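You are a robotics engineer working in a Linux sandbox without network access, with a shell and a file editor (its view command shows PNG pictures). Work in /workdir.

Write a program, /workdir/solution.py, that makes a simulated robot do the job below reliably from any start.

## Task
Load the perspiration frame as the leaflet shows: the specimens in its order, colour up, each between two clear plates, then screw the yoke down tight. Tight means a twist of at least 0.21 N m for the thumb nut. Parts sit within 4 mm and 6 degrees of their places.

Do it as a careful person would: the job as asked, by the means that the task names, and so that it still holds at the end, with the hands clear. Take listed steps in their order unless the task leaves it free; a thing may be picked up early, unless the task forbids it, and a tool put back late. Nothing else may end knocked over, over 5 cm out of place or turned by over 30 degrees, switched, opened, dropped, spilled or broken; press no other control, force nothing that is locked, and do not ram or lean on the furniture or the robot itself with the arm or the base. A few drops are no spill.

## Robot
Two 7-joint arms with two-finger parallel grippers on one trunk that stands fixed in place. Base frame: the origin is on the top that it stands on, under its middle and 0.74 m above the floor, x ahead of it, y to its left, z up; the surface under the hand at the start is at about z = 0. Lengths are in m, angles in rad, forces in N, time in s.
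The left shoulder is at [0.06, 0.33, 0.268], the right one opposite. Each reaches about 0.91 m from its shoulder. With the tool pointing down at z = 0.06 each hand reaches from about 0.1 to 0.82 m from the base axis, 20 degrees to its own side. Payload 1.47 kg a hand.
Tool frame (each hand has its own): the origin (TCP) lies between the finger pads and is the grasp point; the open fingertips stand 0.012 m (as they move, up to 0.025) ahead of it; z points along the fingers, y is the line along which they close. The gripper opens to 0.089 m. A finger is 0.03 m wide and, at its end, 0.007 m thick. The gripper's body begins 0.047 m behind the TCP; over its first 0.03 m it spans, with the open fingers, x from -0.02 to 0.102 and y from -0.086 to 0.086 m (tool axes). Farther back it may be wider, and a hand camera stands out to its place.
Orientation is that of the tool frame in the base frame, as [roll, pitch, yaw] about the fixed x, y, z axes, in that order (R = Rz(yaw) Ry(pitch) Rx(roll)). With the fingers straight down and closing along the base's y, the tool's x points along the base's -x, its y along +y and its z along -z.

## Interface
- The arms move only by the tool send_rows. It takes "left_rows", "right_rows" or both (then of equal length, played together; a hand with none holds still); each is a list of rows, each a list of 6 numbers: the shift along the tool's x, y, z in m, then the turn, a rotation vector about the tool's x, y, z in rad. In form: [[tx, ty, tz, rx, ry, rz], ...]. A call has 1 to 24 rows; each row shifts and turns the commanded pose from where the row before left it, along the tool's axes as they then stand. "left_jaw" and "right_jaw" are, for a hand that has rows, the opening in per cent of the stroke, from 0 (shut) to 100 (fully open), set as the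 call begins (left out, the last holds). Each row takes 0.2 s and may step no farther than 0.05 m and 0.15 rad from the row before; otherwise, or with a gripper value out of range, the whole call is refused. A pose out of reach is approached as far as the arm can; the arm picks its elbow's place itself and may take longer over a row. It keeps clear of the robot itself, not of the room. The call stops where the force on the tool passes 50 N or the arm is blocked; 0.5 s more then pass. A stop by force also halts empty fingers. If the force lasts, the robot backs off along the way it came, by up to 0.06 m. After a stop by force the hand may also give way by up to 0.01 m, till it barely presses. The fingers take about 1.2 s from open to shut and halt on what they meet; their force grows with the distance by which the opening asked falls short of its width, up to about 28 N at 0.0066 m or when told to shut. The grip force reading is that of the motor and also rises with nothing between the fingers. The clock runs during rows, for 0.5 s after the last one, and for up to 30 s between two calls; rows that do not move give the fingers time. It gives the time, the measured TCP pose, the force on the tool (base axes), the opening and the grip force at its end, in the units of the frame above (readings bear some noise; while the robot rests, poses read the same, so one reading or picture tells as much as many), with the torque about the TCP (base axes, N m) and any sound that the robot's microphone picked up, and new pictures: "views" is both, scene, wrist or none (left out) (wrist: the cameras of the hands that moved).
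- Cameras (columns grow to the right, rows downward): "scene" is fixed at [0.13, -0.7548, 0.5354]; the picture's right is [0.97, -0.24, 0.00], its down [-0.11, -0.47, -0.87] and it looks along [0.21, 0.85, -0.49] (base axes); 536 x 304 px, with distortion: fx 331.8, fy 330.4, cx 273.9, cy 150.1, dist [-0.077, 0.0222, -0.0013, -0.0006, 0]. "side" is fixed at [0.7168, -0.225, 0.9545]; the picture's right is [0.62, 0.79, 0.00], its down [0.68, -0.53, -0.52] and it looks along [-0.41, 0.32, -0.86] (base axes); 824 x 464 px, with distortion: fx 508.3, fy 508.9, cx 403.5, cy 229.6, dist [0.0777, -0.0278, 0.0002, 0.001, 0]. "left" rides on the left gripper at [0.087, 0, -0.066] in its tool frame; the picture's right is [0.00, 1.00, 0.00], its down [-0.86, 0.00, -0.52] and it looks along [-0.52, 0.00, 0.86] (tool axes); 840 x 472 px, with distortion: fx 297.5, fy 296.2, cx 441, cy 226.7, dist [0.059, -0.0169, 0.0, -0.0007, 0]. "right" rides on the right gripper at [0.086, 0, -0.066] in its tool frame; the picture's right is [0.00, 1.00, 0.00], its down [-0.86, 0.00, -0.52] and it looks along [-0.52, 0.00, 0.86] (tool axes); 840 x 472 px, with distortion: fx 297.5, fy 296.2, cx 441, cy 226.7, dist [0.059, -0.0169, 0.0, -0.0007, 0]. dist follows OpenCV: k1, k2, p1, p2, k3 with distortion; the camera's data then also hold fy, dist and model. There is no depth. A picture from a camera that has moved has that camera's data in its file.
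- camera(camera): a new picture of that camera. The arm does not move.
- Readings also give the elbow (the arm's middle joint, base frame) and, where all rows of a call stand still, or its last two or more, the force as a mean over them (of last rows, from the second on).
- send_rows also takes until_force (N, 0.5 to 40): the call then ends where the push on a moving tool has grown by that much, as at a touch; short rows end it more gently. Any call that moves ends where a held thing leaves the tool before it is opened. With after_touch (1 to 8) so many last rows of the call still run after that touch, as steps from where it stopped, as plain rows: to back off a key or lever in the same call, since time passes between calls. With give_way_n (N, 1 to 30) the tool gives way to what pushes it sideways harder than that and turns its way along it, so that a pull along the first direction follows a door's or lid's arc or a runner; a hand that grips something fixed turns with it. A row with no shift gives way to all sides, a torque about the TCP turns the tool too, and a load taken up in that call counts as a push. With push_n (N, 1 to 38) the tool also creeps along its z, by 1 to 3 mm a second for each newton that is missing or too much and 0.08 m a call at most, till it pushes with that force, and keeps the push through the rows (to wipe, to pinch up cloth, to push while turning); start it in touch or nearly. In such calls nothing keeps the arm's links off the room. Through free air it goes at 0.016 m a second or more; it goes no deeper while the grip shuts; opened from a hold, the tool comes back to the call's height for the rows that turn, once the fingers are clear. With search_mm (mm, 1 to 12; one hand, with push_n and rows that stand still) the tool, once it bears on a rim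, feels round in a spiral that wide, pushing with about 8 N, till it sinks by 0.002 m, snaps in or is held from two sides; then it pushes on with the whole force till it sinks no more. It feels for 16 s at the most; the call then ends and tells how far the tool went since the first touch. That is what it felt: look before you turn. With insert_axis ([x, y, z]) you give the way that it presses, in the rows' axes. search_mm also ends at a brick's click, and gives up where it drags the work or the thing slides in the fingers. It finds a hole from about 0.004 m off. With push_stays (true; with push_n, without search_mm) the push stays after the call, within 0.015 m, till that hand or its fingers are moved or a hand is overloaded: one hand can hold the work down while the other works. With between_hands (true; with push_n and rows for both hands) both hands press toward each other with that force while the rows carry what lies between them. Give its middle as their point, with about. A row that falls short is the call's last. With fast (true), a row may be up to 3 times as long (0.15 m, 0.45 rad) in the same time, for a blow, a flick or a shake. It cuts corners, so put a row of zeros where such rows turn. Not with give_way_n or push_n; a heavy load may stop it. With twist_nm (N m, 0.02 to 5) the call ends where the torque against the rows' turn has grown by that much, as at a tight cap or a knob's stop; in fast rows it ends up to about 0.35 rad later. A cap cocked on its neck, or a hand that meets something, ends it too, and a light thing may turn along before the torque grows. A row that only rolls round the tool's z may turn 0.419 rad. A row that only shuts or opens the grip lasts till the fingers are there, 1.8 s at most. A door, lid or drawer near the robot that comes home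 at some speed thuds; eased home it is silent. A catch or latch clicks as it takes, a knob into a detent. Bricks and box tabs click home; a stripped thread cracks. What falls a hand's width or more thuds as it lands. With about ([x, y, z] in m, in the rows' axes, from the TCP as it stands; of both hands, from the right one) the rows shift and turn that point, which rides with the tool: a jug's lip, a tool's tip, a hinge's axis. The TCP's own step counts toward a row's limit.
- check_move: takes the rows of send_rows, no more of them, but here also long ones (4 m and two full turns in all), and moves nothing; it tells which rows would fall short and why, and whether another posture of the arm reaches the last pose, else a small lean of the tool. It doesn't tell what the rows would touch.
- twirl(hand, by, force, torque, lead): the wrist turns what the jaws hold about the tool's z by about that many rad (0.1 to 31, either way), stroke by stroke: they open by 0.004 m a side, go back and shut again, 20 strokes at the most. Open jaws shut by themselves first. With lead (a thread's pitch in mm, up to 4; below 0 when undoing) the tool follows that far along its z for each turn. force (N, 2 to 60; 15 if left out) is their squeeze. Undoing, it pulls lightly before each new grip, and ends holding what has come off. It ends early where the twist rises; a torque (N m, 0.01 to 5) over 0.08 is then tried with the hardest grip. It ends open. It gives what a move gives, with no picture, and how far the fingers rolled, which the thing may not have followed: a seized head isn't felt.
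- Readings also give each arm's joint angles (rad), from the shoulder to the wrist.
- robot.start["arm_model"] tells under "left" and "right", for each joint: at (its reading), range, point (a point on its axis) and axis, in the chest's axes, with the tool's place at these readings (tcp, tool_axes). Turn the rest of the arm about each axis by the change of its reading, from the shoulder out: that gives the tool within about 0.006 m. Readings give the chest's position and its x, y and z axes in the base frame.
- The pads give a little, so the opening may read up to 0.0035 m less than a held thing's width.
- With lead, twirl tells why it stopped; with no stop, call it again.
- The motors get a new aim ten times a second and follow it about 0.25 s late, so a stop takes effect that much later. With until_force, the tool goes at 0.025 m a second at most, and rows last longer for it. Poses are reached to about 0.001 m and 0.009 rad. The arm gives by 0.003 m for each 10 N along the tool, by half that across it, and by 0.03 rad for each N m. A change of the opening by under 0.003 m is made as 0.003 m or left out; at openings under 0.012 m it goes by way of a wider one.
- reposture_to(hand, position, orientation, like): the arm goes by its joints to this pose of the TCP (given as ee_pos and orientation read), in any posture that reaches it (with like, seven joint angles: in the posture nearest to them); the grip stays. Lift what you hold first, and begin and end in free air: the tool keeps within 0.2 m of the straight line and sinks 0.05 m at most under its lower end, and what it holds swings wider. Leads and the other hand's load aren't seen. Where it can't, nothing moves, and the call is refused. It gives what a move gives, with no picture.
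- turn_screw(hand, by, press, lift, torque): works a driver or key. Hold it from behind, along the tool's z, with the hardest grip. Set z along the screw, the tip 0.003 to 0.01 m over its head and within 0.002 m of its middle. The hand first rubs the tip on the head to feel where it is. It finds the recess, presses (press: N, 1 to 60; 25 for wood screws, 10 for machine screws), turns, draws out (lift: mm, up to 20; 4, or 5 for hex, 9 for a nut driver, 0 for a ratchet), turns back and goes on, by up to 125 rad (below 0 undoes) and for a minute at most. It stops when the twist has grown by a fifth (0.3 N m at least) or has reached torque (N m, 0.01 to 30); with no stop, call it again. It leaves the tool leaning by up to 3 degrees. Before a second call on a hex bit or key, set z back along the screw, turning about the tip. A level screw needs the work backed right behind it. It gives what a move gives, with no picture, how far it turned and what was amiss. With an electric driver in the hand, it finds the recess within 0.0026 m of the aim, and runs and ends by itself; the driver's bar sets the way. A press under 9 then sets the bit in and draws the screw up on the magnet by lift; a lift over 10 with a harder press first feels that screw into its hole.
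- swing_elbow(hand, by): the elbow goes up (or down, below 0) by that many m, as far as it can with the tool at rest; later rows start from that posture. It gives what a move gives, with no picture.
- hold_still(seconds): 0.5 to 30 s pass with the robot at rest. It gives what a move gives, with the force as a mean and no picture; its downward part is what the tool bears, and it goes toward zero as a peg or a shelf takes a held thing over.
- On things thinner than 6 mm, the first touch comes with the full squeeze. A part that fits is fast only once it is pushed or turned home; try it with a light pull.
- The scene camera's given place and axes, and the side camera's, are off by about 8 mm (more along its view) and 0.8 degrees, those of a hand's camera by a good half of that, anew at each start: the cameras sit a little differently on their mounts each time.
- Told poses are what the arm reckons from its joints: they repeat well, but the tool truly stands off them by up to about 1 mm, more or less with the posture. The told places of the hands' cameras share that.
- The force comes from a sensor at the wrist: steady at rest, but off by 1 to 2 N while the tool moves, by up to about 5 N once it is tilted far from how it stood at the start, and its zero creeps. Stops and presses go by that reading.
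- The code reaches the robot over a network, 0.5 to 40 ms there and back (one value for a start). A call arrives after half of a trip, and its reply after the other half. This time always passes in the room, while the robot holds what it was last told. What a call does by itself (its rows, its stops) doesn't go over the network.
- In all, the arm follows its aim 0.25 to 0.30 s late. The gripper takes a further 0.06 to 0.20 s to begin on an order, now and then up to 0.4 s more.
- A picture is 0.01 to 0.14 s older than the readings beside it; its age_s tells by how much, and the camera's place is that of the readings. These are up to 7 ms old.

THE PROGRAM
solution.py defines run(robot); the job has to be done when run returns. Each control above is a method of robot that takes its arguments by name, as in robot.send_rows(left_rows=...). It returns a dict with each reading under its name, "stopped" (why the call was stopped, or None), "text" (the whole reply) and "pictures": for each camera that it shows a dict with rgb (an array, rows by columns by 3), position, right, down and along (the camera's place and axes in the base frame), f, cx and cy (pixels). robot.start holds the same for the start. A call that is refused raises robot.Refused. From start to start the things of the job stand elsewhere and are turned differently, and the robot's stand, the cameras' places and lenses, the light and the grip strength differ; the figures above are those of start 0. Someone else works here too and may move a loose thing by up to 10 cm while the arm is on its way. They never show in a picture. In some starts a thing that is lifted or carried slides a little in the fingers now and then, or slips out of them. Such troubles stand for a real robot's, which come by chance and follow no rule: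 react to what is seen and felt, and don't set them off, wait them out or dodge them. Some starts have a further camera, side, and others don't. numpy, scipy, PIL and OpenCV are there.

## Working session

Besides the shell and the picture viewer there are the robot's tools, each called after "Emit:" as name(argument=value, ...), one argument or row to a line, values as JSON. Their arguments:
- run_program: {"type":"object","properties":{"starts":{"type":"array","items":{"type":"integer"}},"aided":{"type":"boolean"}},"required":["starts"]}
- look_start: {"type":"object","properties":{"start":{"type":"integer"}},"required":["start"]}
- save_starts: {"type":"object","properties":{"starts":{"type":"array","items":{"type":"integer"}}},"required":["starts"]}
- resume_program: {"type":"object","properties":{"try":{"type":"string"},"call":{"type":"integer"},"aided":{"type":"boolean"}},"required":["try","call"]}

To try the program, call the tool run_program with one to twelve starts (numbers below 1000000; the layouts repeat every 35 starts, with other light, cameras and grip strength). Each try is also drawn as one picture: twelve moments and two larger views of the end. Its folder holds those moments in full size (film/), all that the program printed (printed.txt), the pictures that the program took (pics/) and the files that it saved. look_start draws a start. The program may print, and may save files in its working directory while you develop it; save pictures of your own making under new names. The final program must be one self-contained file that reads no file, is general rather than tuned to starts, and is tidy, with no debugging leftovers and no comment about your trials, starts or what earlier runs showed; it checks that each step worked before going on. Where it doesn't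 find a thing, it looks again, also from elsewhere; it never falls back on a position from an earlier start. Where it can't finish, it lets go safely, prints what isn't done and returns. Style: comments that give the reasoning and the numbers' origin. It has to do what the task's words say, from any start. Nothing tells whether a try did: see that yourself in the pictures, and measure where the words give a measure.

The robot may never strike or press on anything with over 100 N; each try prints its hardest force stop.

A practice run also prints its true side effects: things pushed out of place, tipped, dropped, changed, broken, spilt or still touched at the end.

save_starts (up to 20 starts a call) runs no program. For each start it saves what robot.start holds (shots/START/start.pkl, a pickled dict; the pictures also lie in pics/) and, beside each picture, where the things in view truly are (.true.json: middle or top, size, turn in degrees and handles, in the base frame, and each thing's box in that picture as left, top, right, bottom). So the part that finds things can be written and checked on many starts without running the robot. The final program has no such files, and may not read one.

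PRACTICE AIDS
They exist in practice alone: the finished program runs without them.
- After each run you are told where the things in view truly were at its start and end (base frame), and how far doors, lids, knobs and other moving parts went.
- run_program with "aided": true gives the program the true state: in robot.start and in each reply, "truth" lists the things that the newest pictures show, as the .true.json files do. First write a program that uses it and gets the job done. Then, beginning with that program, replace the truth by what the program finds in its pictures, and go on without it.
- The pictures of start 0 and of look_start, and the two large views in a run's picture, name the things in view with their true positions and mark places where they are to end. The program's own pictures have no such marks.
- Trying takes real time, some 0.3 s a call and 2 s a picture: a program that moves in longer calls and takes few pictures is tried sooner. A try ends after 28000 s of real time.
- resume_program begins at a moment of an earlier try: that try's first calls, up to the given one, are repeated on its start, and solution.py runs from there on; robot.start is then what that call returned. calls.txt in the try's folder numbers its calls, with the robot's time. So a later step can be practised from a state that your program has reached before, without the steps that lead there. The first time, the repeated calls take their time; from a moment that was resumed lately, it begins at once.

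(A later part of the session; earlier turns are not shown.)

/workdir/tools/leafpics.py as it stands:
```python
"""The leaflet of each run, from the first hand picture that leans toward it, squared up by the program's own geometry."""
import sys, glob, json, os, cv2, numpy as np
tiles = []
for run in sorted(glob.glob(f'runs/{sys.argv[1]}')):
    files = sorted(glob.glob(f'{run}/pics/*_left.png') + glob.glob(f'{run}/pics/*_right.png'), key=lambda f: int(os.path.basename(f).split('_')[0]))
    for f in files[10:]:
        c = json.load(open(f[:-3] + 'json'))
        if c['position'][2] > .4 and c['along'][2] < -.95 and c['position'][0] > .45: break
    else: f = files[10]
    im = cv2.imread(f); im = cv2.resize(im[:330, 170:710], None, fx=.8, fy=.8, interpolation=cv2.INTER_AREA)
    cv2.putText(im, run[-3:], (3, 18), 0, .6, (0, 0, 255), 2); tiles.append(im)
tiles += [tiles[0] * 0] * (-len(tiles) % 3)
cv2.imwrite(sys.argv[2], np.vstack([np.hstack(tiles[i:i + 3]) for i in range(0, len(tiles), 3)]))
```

Emit:
run_program(
  starts=[248,249,250,251,252,253,254,255,256,257,258,259],
)

```text
start 248: the program ran to its end; ended at 1422 s after 734 calls; force stops 0; side effects: none; picture: runs/073_start248/film.png
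truly, at the start (base frame, m): frame base middle [0.28, -0.232, 0.045], turned -180.0 degrees; acrylic plate middle [0.178, -0.001, 0.015], turned -5.0 degrees; webbing specimen middle [0.251, -0.529, 0.013], turned 15.0 degrees; acrylic plate middle [0.185, 0.089, 0.015], turned -5.0 degrees; webbing specimen middle [0.214, -0.388, 0.013], turned 15.0 degrees; acrylic plate middle [0.193, 0.178, 0.015], turned -5.0 degrees; webbing specimen middle [0.269, -0.6, 0.013], turned 15.0 degrees; acrylic plate middle [0.44, 0.122, 0.015], turned -9.0 degrees; webbing specimen middle [0.232, -0.459, 0.013], turned 15.0 degrees; acrylic plate middle [0.454, 0.211, 0.015], turned -9.0 degrees; pressure plate middle [0.426, 0.033, 0.023], turned -9.0 degrees; yoke bar middle [0.447, -0.243, 0.004], turned 100.0 degrees; thumb nut middle [0.402, -0.491, 0.008], turned -144.0 degrees; thumb nut middle [0.23, -0.089, 0.008], turned -85.0 degrees; plate rest middle [0.44, 0.122, 0.006], turned -99.0 degrees; plate rest middle [0.242, -0.494, 0.006], turned -75.0 degrees
truly, at the end (base frame, m): frame base middle [0.302, -0.211, 0.045], turned 165.0 degrees; acrylic plate middle [0.303, -0.21, 0.031], turned -15.0 degrees; webbing specimen middle [0.302, -0.212, 0.02], turned 165.0 degrees; acrylic plate middle [0.302, -0.212, 0.024], turned -15.0 degrees; webbing specimen middle [0.303, -0.209, 0.028], turned 165.0 degrees; acrylic plate middle [0.302, -0.211, 0.046], turned -15.0 degrees; webbing specimen middle [0.303, -0.209, 0.035], turned 165.0 degrees; acrylic plate middle [0.302, -0.212, 0.016], turned -15.0 degrees; webbing specimen middle [0.302, -0.211, 0.042], turned 164.0 degrees; acrylic plate middle [0.302, -0.21, 0.039], turned 165.0 degrees; pressure plate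 middle [0.303, -0.21, 0.059], turned -15.0 degrees; yoke bar middle [0.303, -0.211, 0.074], turned 165.0 degrees; thumb nut middle [0.362, -0.227, 0.086], turned -155.0 degrees; thumb nut middle [0.242, -0.195, 0.086], turned 106.0 degrees; plate rest middle [0.242, -0.494, 0.006], turned -75.0 degrees

start 249: the program ran to its end; ended at 2165 s after 1056 calls; force stops 0; side effects: none; picture: runs/073_start249/film.png
truly, at the start (base frame, m): frame base middle [0.525, -0.111, 0.045], turned 104.0 degrees; acrylic plate middle [0.372, -0.099, 0.015], turned 109.0 degrees; webbing specimen middle [0.818, -0.094, 0.013], turned 108.0 degrees; acrylic plate middle [0.287, -0.128, 0.015], turned 109.0 degrees; webbing specimen middle [0.679, -0.138, 0.013], turned 108.0 degrees; acrylic plate middle [0.202, -0.157, 0.015], turned 109.0 degrees; webbing specimen middle [0.887, -0.071, 0.013], turned 108.0 degrees; acrylic plate middle [0.263, 0.129, 0.015], turned 90.0 degrees; webbing specimen middle [0.748, -0.116, 0.013], turned 108.0 degrees; acrylic plate middle [0.173, 0.13, 0.015], turned 90.0 degrees; pressure plate middle [0.353, 0.129, 0.023], turned 90.0 degrees; yoke bar middle [0.542, 0.041, 0.004], turned -163.0 degrees; thumb nut middle [0.723, 0.037, 0.008], turned -1.0 degrees; thumb nut middle [0.637, 0.123, 0.008], turned 28.0 degrees; plate rest middle [0.287, -0.128, 0.006], turned 19.0 degrees; plate rest middle [0.263, 0.129, 0.006], turned 0.0 degrees
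truly, at the end (base frame, m): frame base middle [0.524, -0.111, 0.045], turned 104.0 degrees; acrylic plate middle [0.525, -0.111, 0.031], turned 104.0 degrees; webbing specimen middle [0.523, -0.11, 0.02], turned 104.0 degrees; acrylic plate middle [0.524, -0.11, 0.016], turned 103.0 degrees; webbing specimen middle [0.527, -0.111, 0.028], turned 104.0 degrees; acrylic plate middle [0.524, -0.11, 0.046], turned 104.0 degrees; webbing specimen middle [0.524, -0.111, 0.035], turned 104.0 degrees; acrylic plate middle [0.525, -0.111, 0.024], turned 104.0 degrees; webbing specimen middle [0.524, -0.111, 0.042], turned 104.0 degrees; acrylic plate middle [0.525, -0.11, 0.039], turned 104.0 degrees; pressure plate middle [0.524, -0.11, 0.06], turned 104.0 degrees; yoke bar middle [0.525, -0.111, 0.074], turned 104.0 degrees; thumb nut middle [0.539, -0.171, 0.086], turned 20.0 degrees; thumb nut middle [0.51, -0.05, 0.086], turned 6.0 degrees; leaflet middle [0.641, 0.273, 0.133], turned 2.0 degrees
the red specimen has slipped out of the fingers; looking again
the green specimen has slipped out of the fingers; looking again
the thumb nut has slipped out of the fingers; looking again

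start 250: the program ran to its end; ended at 1533 s after 742 calls; force stops 0; side effects: none; picture: runs/073_start250/film.png
truly, at the start (base frame, m): frame base middle [0.401, 0.127, 0.045], turned -179.0 degrees; acrylic plate middle [0.212, 0.216, 0.015], turned -3.0 degrees; webbing specimen middle [0.222, -0.245, 0.013], turned -24.0 degrees; acrylic plate middle [0.217, 0.306, 0.015], turned -3.0 degrees; webbing specimen middle [0.28, -0.111, 0.013], turned -24.0 degrees; acrylic plate middle [0.221, 0.396, 0.015], turned -3.0 degrees; webbing specimen middle [0.192, -0.312, 0.013], turned -24.0 degrees; acrylic plate middle [0.44, 0.376, 0.015], turned -7.0 degrees; webbing specimen middle [0.251, -0.178, 0.013], turned -24.0 degrees; acrylic plate middle [0.45, 0.465, 0.015], turned -7.0 degrees; pressure plate middle [0.429, 0.286, 0.023], turned -7.0 degrees; yoke bar middle [0.443, -0.06, 0.004], turned -10.0 degrees; thumb nut middle [0.113, 0.079, 0.008], turned -80.0 degrees; thumb nut middle [0.418, -0.198, 0.008], turned -78.0 degrees; leaflet middle [0.648, -0.045, 0.133], turned -93.0 degrees; plate rest middle [0.44, 0.376, 0.006], turned -97.0 degrees
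truly, at the end (base frame, m): frame base middle [0.401, 0.127, 0.045], turned -179.0 degrees; acrylic plate middle [0.401, 0.127, 0.031], turned 1.0 degrees; webbing specimen middle [0.402, 0.126, 0.02], turned 1.0 degrees; acrylic plate middle [0.4, 0.126, 0.046], turned 1.0 degrees; webbing specimen middle [0.402, 0.127, 0.028], turned 1.0 degrees; acrylic plate middle [0.4, 0.126, 0.039], turned -179.0 degrees; webbing specimen middle [0.401, 0.125, 0.035], turned 1.0 degrees; acrylic plate middle [0.401, 0.126, 0.024], turned 1.0 degrees; webbing specimen middle [0.4, 0.126, 0.042], turned 1.0 degrees; acrylic plate middle [0.402, 0.126, 0.016], turned 1.0 degrees; pressure plate middle [0.401, 0.126, 0.06], turned 1.0 degrees; yoke bar middle [0.4, 0.126, 0.074], turned 1.0 degrees; thumb nut middle [0.338, 0.125, 0.086], turned -118.0 degrees; thumb nut middle [0.463, 0.128, 0.086], turned 26.0 degrees
the yellow specimen has slipped out of the fingers; looking again

start 251: the program ran to its end; ended at 2161 s after 1130 calls; force stops 0; side effects: none; picture: runs/073_start251/film.png
truly, at the start (base frame, m): frame base middle [0.276, 0.166, 0.045], turned -169.0 degrees; acrylic plate middle [0.242, 0.382, 0.015], turned 19.0 degrees; webbing specimen middle [0.202, -0.15, 0.013], turned -9.0 degrees; acrylic plate middle [0.213, 0.467, 0.015], turned 19.0 degrees; webbing specimen middle [0.225, -0.005, 0.013], turned -9.0 degrees; acrylic plate middle [0.184, 0.552, 0.015], turned 19.0 degrees; webbing specimen middle [0.191, -0.222, 0.013], turned -9.0 degrees; acrylic plate middle [0.411, 0.501, 0.015], turned 18.0 degrees; webbing specimen middle [0.214, -0.078, 0.013], turned -9.0 degrees; acrylic plate middle [0.382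, 0.586, 0.015], turned 18.0 degrees; pressure plate middle [0.439, 0.416, 0.023], turned 18.0 degrees; yoke bar middle [0.351, -0.188, 0.004], turned 91.0 degrees; thumb nut middle [0.423, 0.138, 0.008], turned -49.0 degrees; thumb nut middle [0.324, 0.044, 0.008], turned -58.0 degrees; leaflet middle [0.585, 0.122, 0.133], turned -90.0 degrees; plate rest middle [0.208, -0.114, 0.006], turned -99.0 degrees
truly, at the end (base frame, m): frame base middle [0.276, 0.167, 0.045], turned -169.0 degrees; acrylic plate middle [0.276, 0.167, 0.046], turned 11.0 degrees; webbing specimen middle [0.277, 0.167, 0.02], turned 11.0 degrees; acrylic plate middle [0.276, 0.166, 0.039], turned -169.0 degrees; webbing specimen middle [0.277, 0.166, 0.028], turned 11.0 degrees; acrylic plate middle [0.276, 0.167, 0.031], turned -170.0 degrees; webbing specimen middle [0.276, 0.167, 0.035], turned 11.0 degrees; acrylic plate middle [0.276, 0.166, 0.024], turned 11.0 degrees; webbing specimen middle [0.277, 0.166, 0.042], turned 11.0 degrees; acrylic plate middle [0.277, 0.166, 0.016], turned 11.0 degrees; pressure plate middle [0.277, 0.166, 0.059], turned -169.0 degrees; yoke bar middle [0.276, 0.166, 0.074], turned 11.0 degrees; thumb nut middle [0.338, 0.178, 0.086], turned -75.0 degrees; thumb nut middle [0.215, 0.155, 0.086], turned -81.0 degrees; plate rest middle [0.411, 0.501, 0.006], turned -72.0 degrees; plate rest middle [0.213, 0.469, 0.006], turned -71.0 degrees
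the clear plate has slipped out of the fingers; looking again
the clear plate has slipped out of the fingers; looking again
the yellow specimen has slipped out of the fingers; looking again
the yellow specimen has slipped out of the fingers; looking again
the yellow specimen has slipped out of the fingers; looking again
the yellow specimen has slipped out of the fingers; looking again
the yoke has slipped out of the fingers; looking again

start 252: the program ran to its end; ended at 1431 s after 722 calls; force stops 0; side effects: none; picture: runs/073_start252/film.png
truly, at the start (base frame, m): frame base middle [0.262, 0.098, 0.045], turned -99.0 degrees; acrylic plate middle [0.212, 0.258, 0.015], turned -5.0 degrees; webbing specimen middle [0.299, -0.257, 0.013], turned -4.0 degrees; acrylic plate middle [0.219, 0.348, 0.015], turned -5.0 degrees; webbing specimen middle [0.309, -0.111, 0.013], turned -4.0 degrees; acrylic plate middle [0.226, 0.437, 0.015], turned -5.0 degrees; webbing specimen middle [0.294, -0.33, 0.013], turned -4.0 degrees; acrylic plate middle [0.459, 0.378, 0.015], turned 1.0 degrees; webbing specimen middle [0.304, -0.184, 0.013], turned -4.0 degrees; acrylic plate middle [0.456, 0.468, 0.015], turned 1.0 degrees; pressure plate middle [0.461, 0.288, 0.023], turned 1.0 degrees; yoke bar middle [0.475, -0.273, 0.004], turned -140.0 degrees; thumb nut middle [0.189, -0.056, 0.008], turned -79.0 degrees; thumb nut middle [0.397, -0.123, 0.008], turned -43.0 degrees; leaflet middle [0.653, 0.052, 0.133], turned -87.0 degrees; plate rest middle [0.459, 0.378, 0.006], turned -89.0 degrees
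truly, at the end (base frame, m): frame base middle [0.262, 0.098, 0.045], turned -99.0 degrees; acrylic plate middle [0.262, 0.098, 0.031], turned 81.0 degrees; webbing specimen middle [0.264, 0.097, 0.02], turned 80.0 degrees; acrylic plate middle [0.263, 0.097, 0.046], turned -99.0 degrees; webbing specimen middle [0.263, 0.098, 0.028], turned 80.0 degrees; acrylic plate middle [0.262, 0.098, 0.039], turned -99.0 degrees; webbing specimen middle [0.263, 0.098, 0.035], turned 81.0 degrees; acrylic plate middle [0.263, 0.098, 0.024], turned -99.0 degrees; webbing specimen middle [0.263, 0.098, 0.042], turned 81.0 degrees; acrylic plate middle [0.263, 0.098, 0.016], turned -100.0 degrees; pressure plate middle [0.262, 0.098, 0.059], turned -99.0 degrees; yoke bar middle [0.262, 0.099, 0.074], turned 81.0 degrees; thumb nut middle [0.252, 0.036, 0.086], turned 133.0 degrees; thumb nut middle [0.272, 0.16, 0.086], turned -81.0 degrees
the right hand falls short; looking again

start 253: the program ran to its end; ended at 1294 s after 636 calls; force stops 0; side effects: none; picture: runs/073_start253/film.png
truly, at the start (base frame, m): frame base middle [0.383, 0.189, 0.045], turned 114.0 degrees; acrylic plate middle [0.295, 0.385, 0.015], turned 12.0 degrees; webbing specimen middle [0.308, -0.11, 0.013], turned 4.0 degrees; acrylic plate middle [0.276, 0.473, 0.015], turned 12.0 degrees; webbing specimen middle [0.298, 0.036, 0.013], turned 4.0 degrees; acrylic plate middle [0.256, 0.561, 0.015], turned 12.0 degrees; webbing specimen middle [0.313, -0.183, 0.013], turned 4.0 degrees; acrylic plate middle [0.455, 0.481, 0.015], turned 3.0 degrees; webbing specimen middle [0.303, -0.037, 0.013], turned 4.0 degrees; acrylic plate middle [0.45, 0.571, 0.015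], turned 3.0 degrees; pressure plate middle [0.459, 0.391, 0.023], turned 3.0 degrees; yoke bar middle [0.432, -0.157, 0.004], turned -78.0 degrees; thumb nut middle [0.224, 0.112, 0.008], turned -153.0 degrees; thumb nut middle [0.508, 0.062, 0.008], turned -113.0 degrees; plate rest middle [0.305, -0.074, 0.006], turned -86.0 degrees; leaflet middle [0.655, 0.2, 0.133], turned -90.0 degrees
truly, at the end (base frame, m): frame base middle [0.383, 0.189, 0.045], turned 114.0 degrees; acrylic plate middle [0.383, 0.189, 0.046], turned -66.0 degrees; webbing specimen middle [0.384, 0.187, 0.02], turned 114.0 degrees; acrylic plate middle [0.383, 0.189, 0.039], turned -67.0 degrees; webbing specimen middle [0.383, 0.189, 0.028], turned 114.0 degrees; acrylic plate middle [0.383, 0.19, 0.031], turned -66.0 degrees; webbing specimen middle [0.383, 0.19, 0.035], turned 114.0 degrees; acrylic plate middle [0.383, 0.189, 0.024], turned -66.0 degrees; webbing specimen middle [0.383, 0.189, 0.042], turned 114.0 degrees; acrylic plate middle [0.383, 0.188, 0.016], turned -66.0 degrees; pressure plate middle [0.383, 0.189, 0.06], turned -66.0 degrees; yoke bar middle [0.383, 0.189, 0.074], turned -66.0 degrees; thumb nut middle [0.408, 0.131, 0.086], turned -66.0 degrees; thumb nut middle [0.358, 0.246, 0.086], turned -13.0 degrees; plate rest middle [0.276, 0.473, 0.006], turned -78.0 degrees; plate rest middle [0.455, 0.481, 0.006], turned -87.0 degrees
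the red specimen has slipped out of the fingers; looking again

start 254: the program ran to its end; ended at 1371 s after 708 calls; force stops 0; side effects: none; picture: runs/073_start254/film.png
truly, at the start (base frame, m): frame base middle [0.318, 0.194, 0.045], turned 79.0 degrees; acrylic plate middle [0.308, 0.41, 0.015], turned 27.0 degrees; webbing specimen middle [0.192, -0.137, 0.013], turned -8.0 degrees; acrylic plate middle [0.268, 0.49, 0.015], turned 27.0 degrees; webbing specimen middle [0.212, 0.007, 0.013], turned -8.0 degrees; acrylic plate middle [0.227, 0.571, 0.015], turned 27.0 degrees; webbing specimen middle [0.182, -0.21, 0.013], turned -8.0 degrees; acrylic plate middle [0.476, 0.452, 0.015], turned -5.0 degrees; webbing specimen middle [0.202, -0.065, 0.013], turned -8.0 degrees; acrylic plate middle [0.484, 0.542, 0.015], turned -5.0 degrees; pressure plate middle [0.452, 0.347, 0.023], turned 174.0 degrees; yoke bar middle [0.445, -0.214, 0.004], turned 174.0 degrees; thumb nut middle [0.495, 0.165, 0.008], turned 11.0 degrees; thumb nut middle [0.467, 0.241, 0.008], turned 10.0 degrees; leaflet middle [0.639, 0.12, 0.133], turned -90.0 degrees; plate rest middle [0.268, 0.49, 0.006], turned -63.0 degrees
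truly, at the end (base frame, m): frame base middle [0.317, 0.195, 0.045], turned 80.0 degrees; acrylic plate middle [0.317, 0.196, 0.046], turned -100.0 degrees; webbing specimen middle [0.317, 0.196, 0.02], turned 80.0 degrees; acrylic plate middle [0.317, 0.196, 0.039], turned -100.0 degrees; webbing specimen middle [0.318, 0.195, 0.028], turned 80.0 degrees; acrylic plate middle [0.318, 0.196, 0.031], turned -100.0 degrees; webbing specimen middle [0.316, 0.195, 0.035], turned 80.0 degrees; acrylic plate middle [0.316, 0.196, 0.016], turned -100.0 degrees; webbing specimen middle [0.316, 0.196, 0.042], turned 80.0 degrees; acrylic plate middle [0.317, 0.196, 0.024], turned -100.0 degrees; pressure plate middle [0.317, 0.195, 0.06], turned 80.0 degrees; yoke bar middle [0.317, 0.194, 0.074], turned -100.0 degrees; thumb nut middle [0.328, 0.256, 0.086], turned 110.0 degrees; thumb nut middle [0.306, 0.133, 0.086], turned 152.0 degrees; plate rest middle [0.268, 0.49, 0.006], turned -63.0 degrees; plate rest middle [0.476, 0.452, 0.006], turned -95.0 degrees
the clear plate has slipped out of the fingers; looking again
the yoke has slipped out of the fingers; looking again

start 255: the program ran to its end; ended at 2077 s after 888 calls; force stops 0; side effects: none; picture: runs/073_start255/film.png
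truly, at the start (base frame, m): frame base middle [0.458, -0.153, 0.045], turned -7.0 degrees; acrylic plate middle [0.284, -0.118, 0.015], turned 79.0 degrees; webbing specimen middle [0.761, -0.065, 0.013], turned 90.0 degrees; acrylic plate middle [0.195, -0.101, 0.015], turned 79.0 degrees; webbing specimen middle [0.615, -0.065, 0.013], turned 90.0 degrees; acrylic plate middle [0.107, -0.085, 0.015], turned 79.0 degrees; webbing specimen middle [0.834, -0.065, 0.013], turned 90.0 degrees; acrylic plate middle [0.204, 0.119, 0.015], turned 92.0 degrees; webbing specimen middle [0.688, -0.065, 0.013], turned 90.0 degrees; acrylic plate middle [0.114, 0.117, 0.015], turned 92.0 degrees; pressure plate middle [0.312, 0.111, 0.023], turned 73.0 degrees; yoke bar middle [0.477, 0.079, 0.004], turned -166.0 degrees; thumb nut middle [0.676, 0.124, 0.008], turned 117.0 degrees; thumb nut middle [0.606, -0.203, 0.008], turned -19.0 degrees; plate rest middle [0.204, 0.119, 0.006], turned 2.0 degrees; leaflet middle [0.578, 0.299, 0.133], turned -1.0 degrees
truly, at the end (base frame, m): frame base middle [0.458, -0.153, 0.045], turned -7.0 degrees; acrylic plate middle [0.458, -0.153, 0.039], turned -7.0 degrees; webbing specimen middle [0.458, -0.153, 0.02], turned 172.0 degrees; acrylic plate middle [0.458, -0.152, 0.016], turned -7.0 degrees; webbing specimen middle [0.458, -0.153, 0.028], turned 173.0 degrees; acrylic plate middle [0.457, -0.153, 0.031], turned -8.0 degrees; webbing specimen middle [0.458, -0.152, 0.035], turned 173.0 degrees; acrylic plate middle [0.458, -0.152, 0.024], turned -7.0 degrees; webbing specimen middle [0.457, -0.153, 0.042], turned 173.0 degrees; acrylic plate middle [0.459, -0.153, 0.046], turned -7.0 degrees; pressure plate middle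 [0.459, -0.153, 0.06], turned -7.0 degrees; yoke bar middle [0.458, -0.154, 0.074], turned 173.0 degrees; thumb nut middle [0.396, -0.146, 0.086], turned 49.0 degrees; thumb nut middle [0.52, -0.161, 0.086], turned -164.0 degrees; leaflet middle [0.578, 0.299, 0.133], turned -1.0 degrees

start 256: the program ran to its end; ended at 1757 s after 943 calls; force stops 0; side effects: none; picture: runs/073_start256/film.png
truly, at the start (base frame, m): frame base middle [0.173, 0.093, 0.045], turned -23.0 degrees; acrylic plate middle [0.216, 0.311, 0.015], turned -7.0 degrees; webbing specimen middle [0.21, -0.248, 0.013], turned -20.0 degrees; acrylic plate middle [0.226, 0.4, 0.015], turned -7.0 degrees; webbing specimen middle [0.261, -0.111, 0.013], turned -20.0 degrees; acrylic plate middle [0.237, 0.489, 0.015], turned -7.0 degrees; webbing specimen middle [0.185, -0.316, 0.013], turned -20.0 degrees; acrylic plate middle [0.452, 0.404, 0.015], turned 1.0 degrees; webbing specimen middle [0.236, -0.18, 0.013], turned -20.0 degrees; acrylic plate middle [0.45, 0.494, 0.015], turned 1.0 degrees; pressure plate middle [0.455, 0.314, 0.023], turned 1.0 degrees; yoke bar middle [0.438, 0.042, 0.004], turned 145.0 degrees; thumb nut middle [0.345, -0.214, 0.008], turned -178.0 degrees; thumb nut middle [0.46, -0.107, 0.008], turned 40.0 degrees; plate rest middle [0.452, 0.404, 0.006], turned -89.0 degrees; leaflet middle [0.653, -0.006, 0.133], turned -86.0 degrees
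truly, at the end (base frame, m): frame base middle [0.173, 0.093, 0.045], turned -24.0 degrees; acrylic plate middle [0.172, 0.094, 0.046], turned -23.0 degrees; webbing specimen middle [0.173, 0.092, 0.02], turned -24.0 degrees; acrylic plate middle [0.174, 0.093, 0.039], turned 157.0 degrees; webbing specimen middle [0.172, 0.092, 0.028], turned -24.0 degrees; acrylic plate middle [0.172, 0.093, 0.031], turned -24.0 degrees; webbing specimen middle [0.172, 0.091, 0.035], turned 158.0 degrees; acrylic plate middle [0.172, 0.093, 0.024], turned -23.0 degrees; webbing specimen middle [0.172, 0.092, 0.042], turned 157.0 degrees; acrylic plate middle [0.173, 0.092, 0.016], turned -24.0 degrees; pressure plate middle [0.172, 0.093, 0.059], turned -24.0 degrees; yoke bar middle [0.172, 0.093, 0.074], turned 156.0 degrees; thumb nut middle [0.23, 0.068, 0.086], turned -21.0 degrees; thumb nut middle [0.116, 0.118, 0.086], turned 13.0 degrees
the clear plate has slipped out of the fingers; looking again
the clear plate has slipped out of the fingers; looking again
the right hand falls short; looking again
the pressure plate has slipped out of the fingers; looking again

start 257: the program ran to its end; ended at 1434 s after 764 calls; force stops 0; side effects: none; picture: runs/073_start257/film.png
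truly, at the start (base frame, m): frame base middle [0.24, 0.117, 0.045], turned 165.0 degrees; acrylic plate middle [0.206, 0.346, 0.015], turned 12.0 degrees; webbing specimen middle [0.202, -0.151, 0.013], turned -6.0 degrees; acrylic plate middle [0.187, 0.434, 0.015], turned 12.0 degrees; webbing specimen middle [0.216, -0.006, 0.013], turned -6.0 degrees; acrylic plate middle [0.167, 0.522, 0.015], turned 12.0 degrees; webbing specimen middle [0.195, -0.224, 0.013], turned -6.0 degrees; acrylic plate middle [0.44, 0.308, 0.015], turned 2.0 degrees; webbing specimen middle [0.209, -0.078, 0.013], turned -6.0 degrees; acrylic plate middle [0.437, 0.398, 0.015], turned 2.0 degrees; pressure plate middle [0.443, 0.218, 0.023], turned 2.0 degrees; yoke bar middle [0.428, -0.213, 0.004], turned 21.0 degrees; thumb nut middle [0.427, -0.021, 0.008], turned 137.0 degrees; thumb nut middle [0.484, -0.096, 0.008], turned -132.0 degrees; leaflet middle [0.627, 0.025, 0.133], turned -88.0 degrees; plate rest middle [0.187, 0.434, 0.006], turned -78.0 degrees
truly, at the end (base frame, m): frame base middle [0.24, 0.117, 0.045], turned 165.0 degrees; acrylic plate middle [0.239, 0.117, 0.046], turned 165.0 degrees; webbing specimen middle [0.241, 0.116, 0.02], turned -15.0 degrees; acrylic plate middle [0.24, 0.116, 0.039], turned 165.0 degrees; webbing specimen middle [0.24, 0.117, 0.028], turned -15.0 degrees; acrylic plate middle [0.24, 0.116, 0.031], turned 165.0 degrees; webbing specimen middle [0.24, 0.116, 0.035], turned -14.0 degrees; acrylic plate middle [0.24, 0.116, 0.016], turned -15.0 degrees; webbing specimen middle [0.24, 0.117, 0.042], turned -14.0 degrees; acrylic plate middle [0.24, 0.116, 0.024], turned -14.0 degrees; pressure plate middle [0.24, 0.116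, 0.06], turned -15.0 degrees; yoke bar middle [0.24, 0.117, 0.074], turned 165.0 degrees; thumb nut middle [0.18, 0.133, 0.086], turned 161.0 degrees; thumb nut middle [0.301, 0.101, 0.086], turned 87.0 degrees

start 258: the program ran to its end; ended at 1518 s after 774 calls; force stops 0; side effects: none; picture: runs/073_start258/film.png
truly, at the start (base frame, m): frame base middle [0.252, 0.137, 0.045], turned -168.0 degrees; acrylic plate middle [0.231, 0.292, 0.015], turned -8.0 degrees; webbing specimen middle [0.285, -0.211, 0.013], turned 0.0 degrees; acrylic plate middle [0.243, 0.381, 0.015], turned -8.0 degrees; webbing specimen middle [0.285, -0.065, 0.013], turned 0.0 degrees; acrylic plate middle [0.255, 0.471, 0.015], turned -8.0 degrees; webbing specimen middle [0.285, -0.284, 0.013], turned 0.0 degrees; acrylic plate middle [0.442, 0.322, 0.015], turned -4.0 degrees; webbing specimen middle [0.285, -0.138, 0.013], turned 0.0 degrees; acrylic plate middle [0.448, 0.412, 0.015], turned -4.0 degrees; pressure plate middle [0.437, 0.232, 0.023], turned -4.0 degrees; yoke bar middle [0.367, -0.206, 0.004], turned -91.0 degrees; thumb nut middle [0.539, -0.244, 0.008], turned -123.0 degrees; thumb nut middle [0.106, -0.211, 0.008], turned -71.0 degrees; plate rest middle [0.285, -0.175, 0.006], turned -90.0 degrees; plate rest middle [0.442, 0.322, 0.006], turned -94.0 degrees
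truly, at the end (base frame, m): frame base middle [0.252, 0.137, 0.045], turned -168.0 degrees; acrylic plate middle [0.252, 0.137, 0.039], turned 12.0 degrees; webbing specimen middle [0.252, 0.138, 0.02], turned -168.0 degrees; acrylic plate middle [0.253, 0.137, 0.046], turned -168.0 degrees; webbing specimen middle [0.252, 0.137, 0.028], turned 12.0 degrees; acrylic plate middle [0.251, 0.136, 0.031], turned -168.0 degrees; webbing specimen middle [0.252, 0.137, 0.035], turned 12.0 degrees; acrylic plate middle [0.251, 0.136, 0.024], turned 12.0 degrees; webbing specimen middle [0.253, 0.137, 0.042], turned 12.0 degrees; acrylic plate middle [0.251, 0.136, 0.016], turned 12.0 degrees; pressure plate middle [0.252, 0.137, 0.06], turned 12.0 degrees; yoke bar middle [0.251, 0.137, 0.075], turned 11.0 degrees; thumb nut middle [0.313, 0.15, 0.086], turned -44.0 degrees; thumb nut middle [0.191, 0.124, 0.087], turned 53.0 degrees
the red specimen has slipped out of the fingers; looking again
the thumb nut has slipped out of the fingers; looking again
the thumb nut has slipped out of the fingers; looking again

start 259: the program ran to its end; ended at 1514 s after 801 calls; force stops 0; side effects: none; picture: runs/073_start259/film.png
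truly, at the start (base frame, m): frame base middle [0.254, 0.097, 0.045], turned -135.0 degrees; acrylic plate middle [0.228, 0.32, 0.015], turned 14.0 degrees; webbing specimen middle [0.341, -0.214, 0.013], turned -22.0 degrees; acrylic plate middle [0.207, 0.408, 0.015], turned 14.0 degrees; webbing specimen middle [0.395, -0.078, 0.013], turned -22.0 degrees; acrylic plate middle [0.186, 0.495, 0.015], turned 14.0 degrees; webbing specimen middle [0.314, -0.282, 0.013], turned -22.0 degrees; acrylic plate middle [0.453, 0.388, 0.015], turned -7.0 degrees; webbing specimen middle [0.368, -0.146, 0.013], turned -22.0 degrees; acrylic plate middle [0.465, 0.477, 0.015], turned -7.0 degrees; pressure plate middle [0.442, 0.298, 0.023], turned -7.0 degrees; yoke bar middle [0.419, 0.079, 0.004], turned -60.0 degrees; thumb nut middle [0.191, -0.068, 0.008], turned 96.0 degrees; thumb nut middle [0.131, -0.177, 0.008], turned -113.0 degrees; plate rest middle [0.453, 0.388, 0.006], turned -97.0 degrees; plate rest middle [0.207, 0.408, 0.006], turned -76.0 degrees
truly, at the end (base frame, m): frame base middle [0.254, 0.097, 0.045], turned -135.0 degrees; acrylic plate middle [0.254, 0.097, 0.039], turned 46.0 degrees; webbing specimen middle [0.254, 0.097, 0.02], turned 46.0 degrees; acrylic plate middle [0.255, 0.097, 0.046], turned -134.0 degrees; webbing specimen middle [0.254, 0.096, 0.028], turned 45.0 degrees; acrylic plate middle [0.254, 0.096, 0.031], turned -134.0 degrees; webbing specimen middle [0.254, 0.096, 0.035], turned 46.0 degrees; acrylic plate middle [0.255, 0.096, 0.024], turned -134.0 degrees; webbing specimen middle [0.254, 0.097, 0.042], turned 46.0 degrees; acrylic plate middle [0.254, 0.098, 0.016], turned -134.0 degrees; pressure plate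 middle [0.254, 0.095, 0.06], turned -134.0 degrees; yoke bar middle [0.255, 0.097, 0.075], turned -134.0 degrees; thumb nut middle [0.298, 0.141, 0.087], turned -169.0 degrees; thumb nut middle [0.21, 0.052, 0.086], turned 39.0 degrees
the frame isn't where it was; looking again
```

```bash
cd /workdir && cat > /tmp/ends73.json <<'E'
{"073_start248":[0.302,-0.211,165],"073_start249":[0.524,-0.111,104],"073_start250":[0.401,0.127,-179],"073_start251":[0.276,0.167,-169],"073_start252":[0.262,0.098,-99],"073_start253":[0.383,0.189,114],"073_start254":[0.317,0.195,80],"073_start255":[0.458,-0.153,-7],"073_start256":[0.173,0.093,-24],"073_start257":[0.24,0.117,165],"073_start258":[0.252,0.137,-168],"073_start259":[0.254,0.097,-135]}
E
python3 tools/stackpics.py /tmp/ends73.json view/x73.png; python3 tools/leafpics.py '073_*' view/y73.png; cmp solution.py runs/073_start259/solution.py && echo same; grep -n "open(\|pickle\|truth\|DBG\|start [0-9]\|trial" solution.py; sed -n 1,22p solution.py
```

```text
073_start248 ['red', 'blue', 'yellow', 'green', 'blue']
073_start249 ['red', 'blue', 'yellow', 'green', 'blue']
073_start250 ['red', 'blue', 'yellow', 'green']
073_start251 ['red', 'blue', 'yellow', 'green']
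073_start252 ['red', 'blue', 'yellow', 'green']
073_start253 ['red', 'blue', 'yellow', 'green']
073_start254 ['red', 'blue', 'yellow', 'green']
073_start255 ['red', 'blue', 'yellow', 'green']
073_start256 ['red', 'blue', 'yellow', 'green']
073_start257 ['red', 'blue', 'yellow', 'green']
073_start258 ['red', 'blue', 'yellow', 'green', 'blue']
073_start259 ['red', 'blue', 'yellow', 'green']
same
"""Load a perspiration frame as its leaflet shows and screw the yoke down.

The hand cameras find the parts and read the leaflet. Each part is pinched across its width,
measured again in the fingers just above the frame, and lowered until it is felt to seat.
Lengths are in m, angles in rad, forces in N; poses are 4 x 4 matrices in the base frame.
"""
import contextlib
import copy
import itertools
from dataclasses import dataclass

import cv2
import numpy as np
from scipy.optimize import least_squares
from scipy.spatial.transform import Rotation

# ----------------------------------------------------------------------------------------------
# The kit's dimensions. A part's origin is the middle of its underside, its x runs along it.
# ----------------------------------------------------------------------------------------------
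RACK_TOP = 0.012                       # rails on which plates and specimens wait
STUD_X, STUD_TOP = 0.0625, 0.090       # the two studs; a plate has 1 mm of play at each
PIN_X, PIN_Y, PIN_TOP = 0.040, 0.0325, 0.060     # the four guide pins, with as much play
```

View /workdir/view/x73.png

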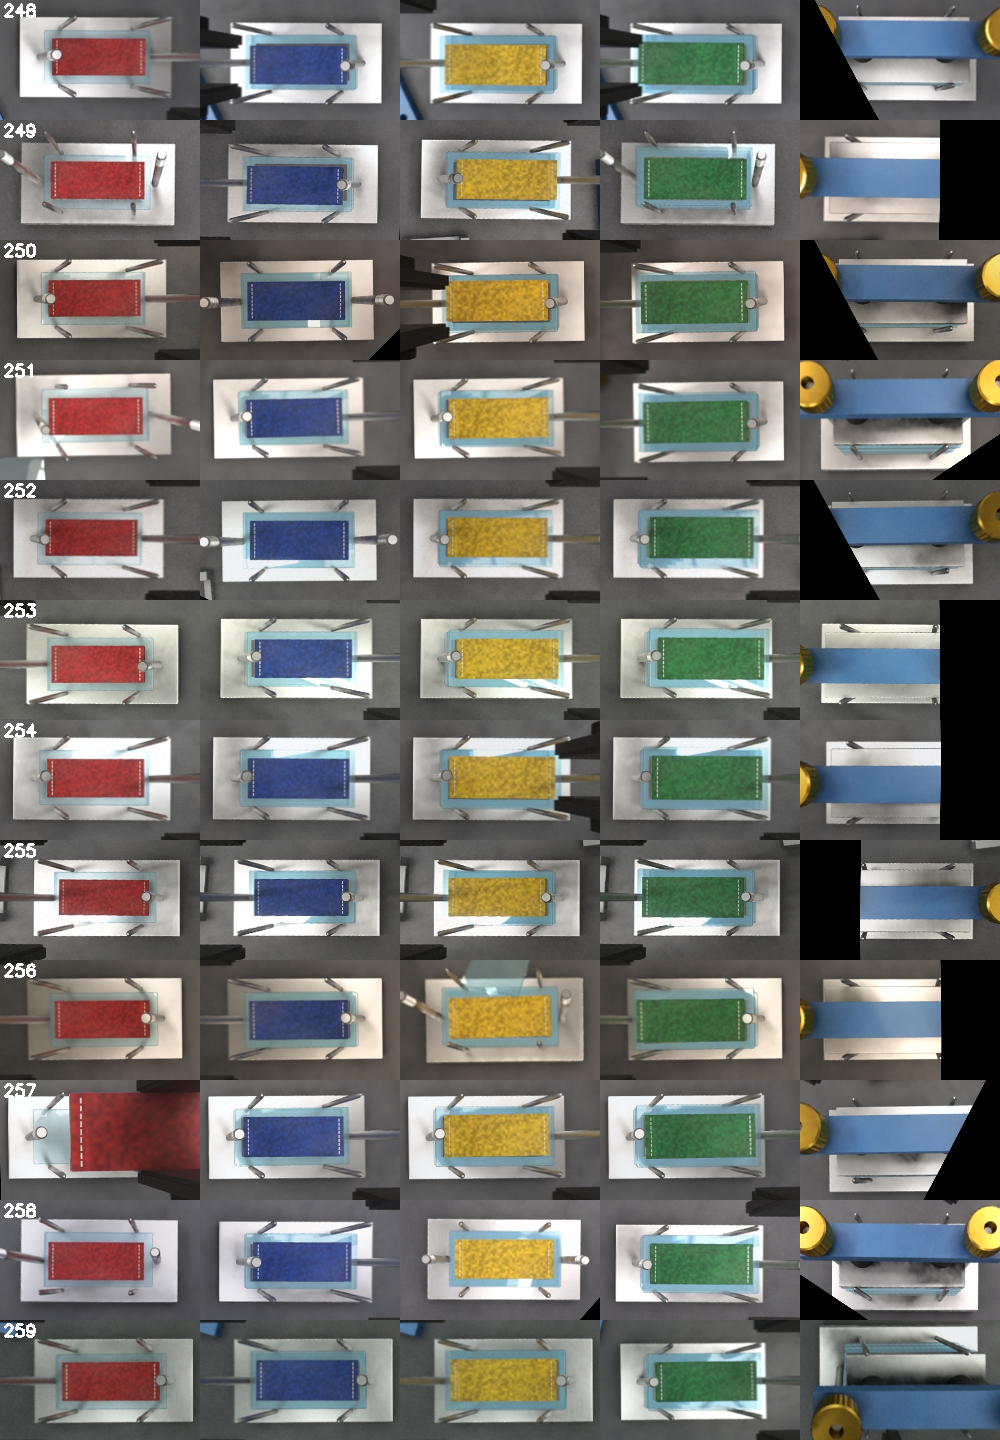

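View /workdir/view/y73.png

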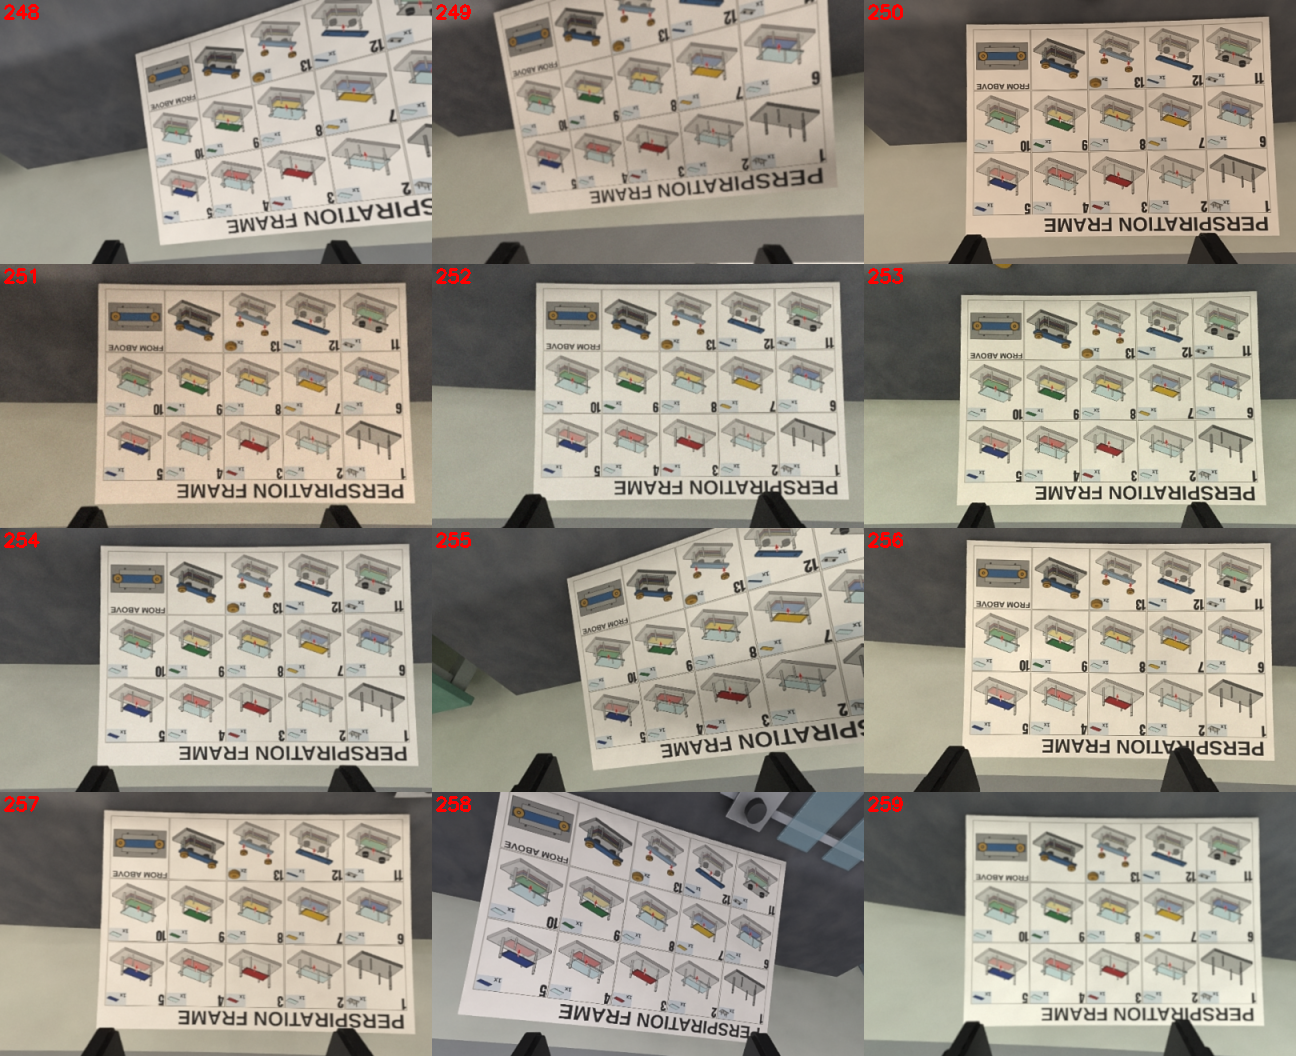

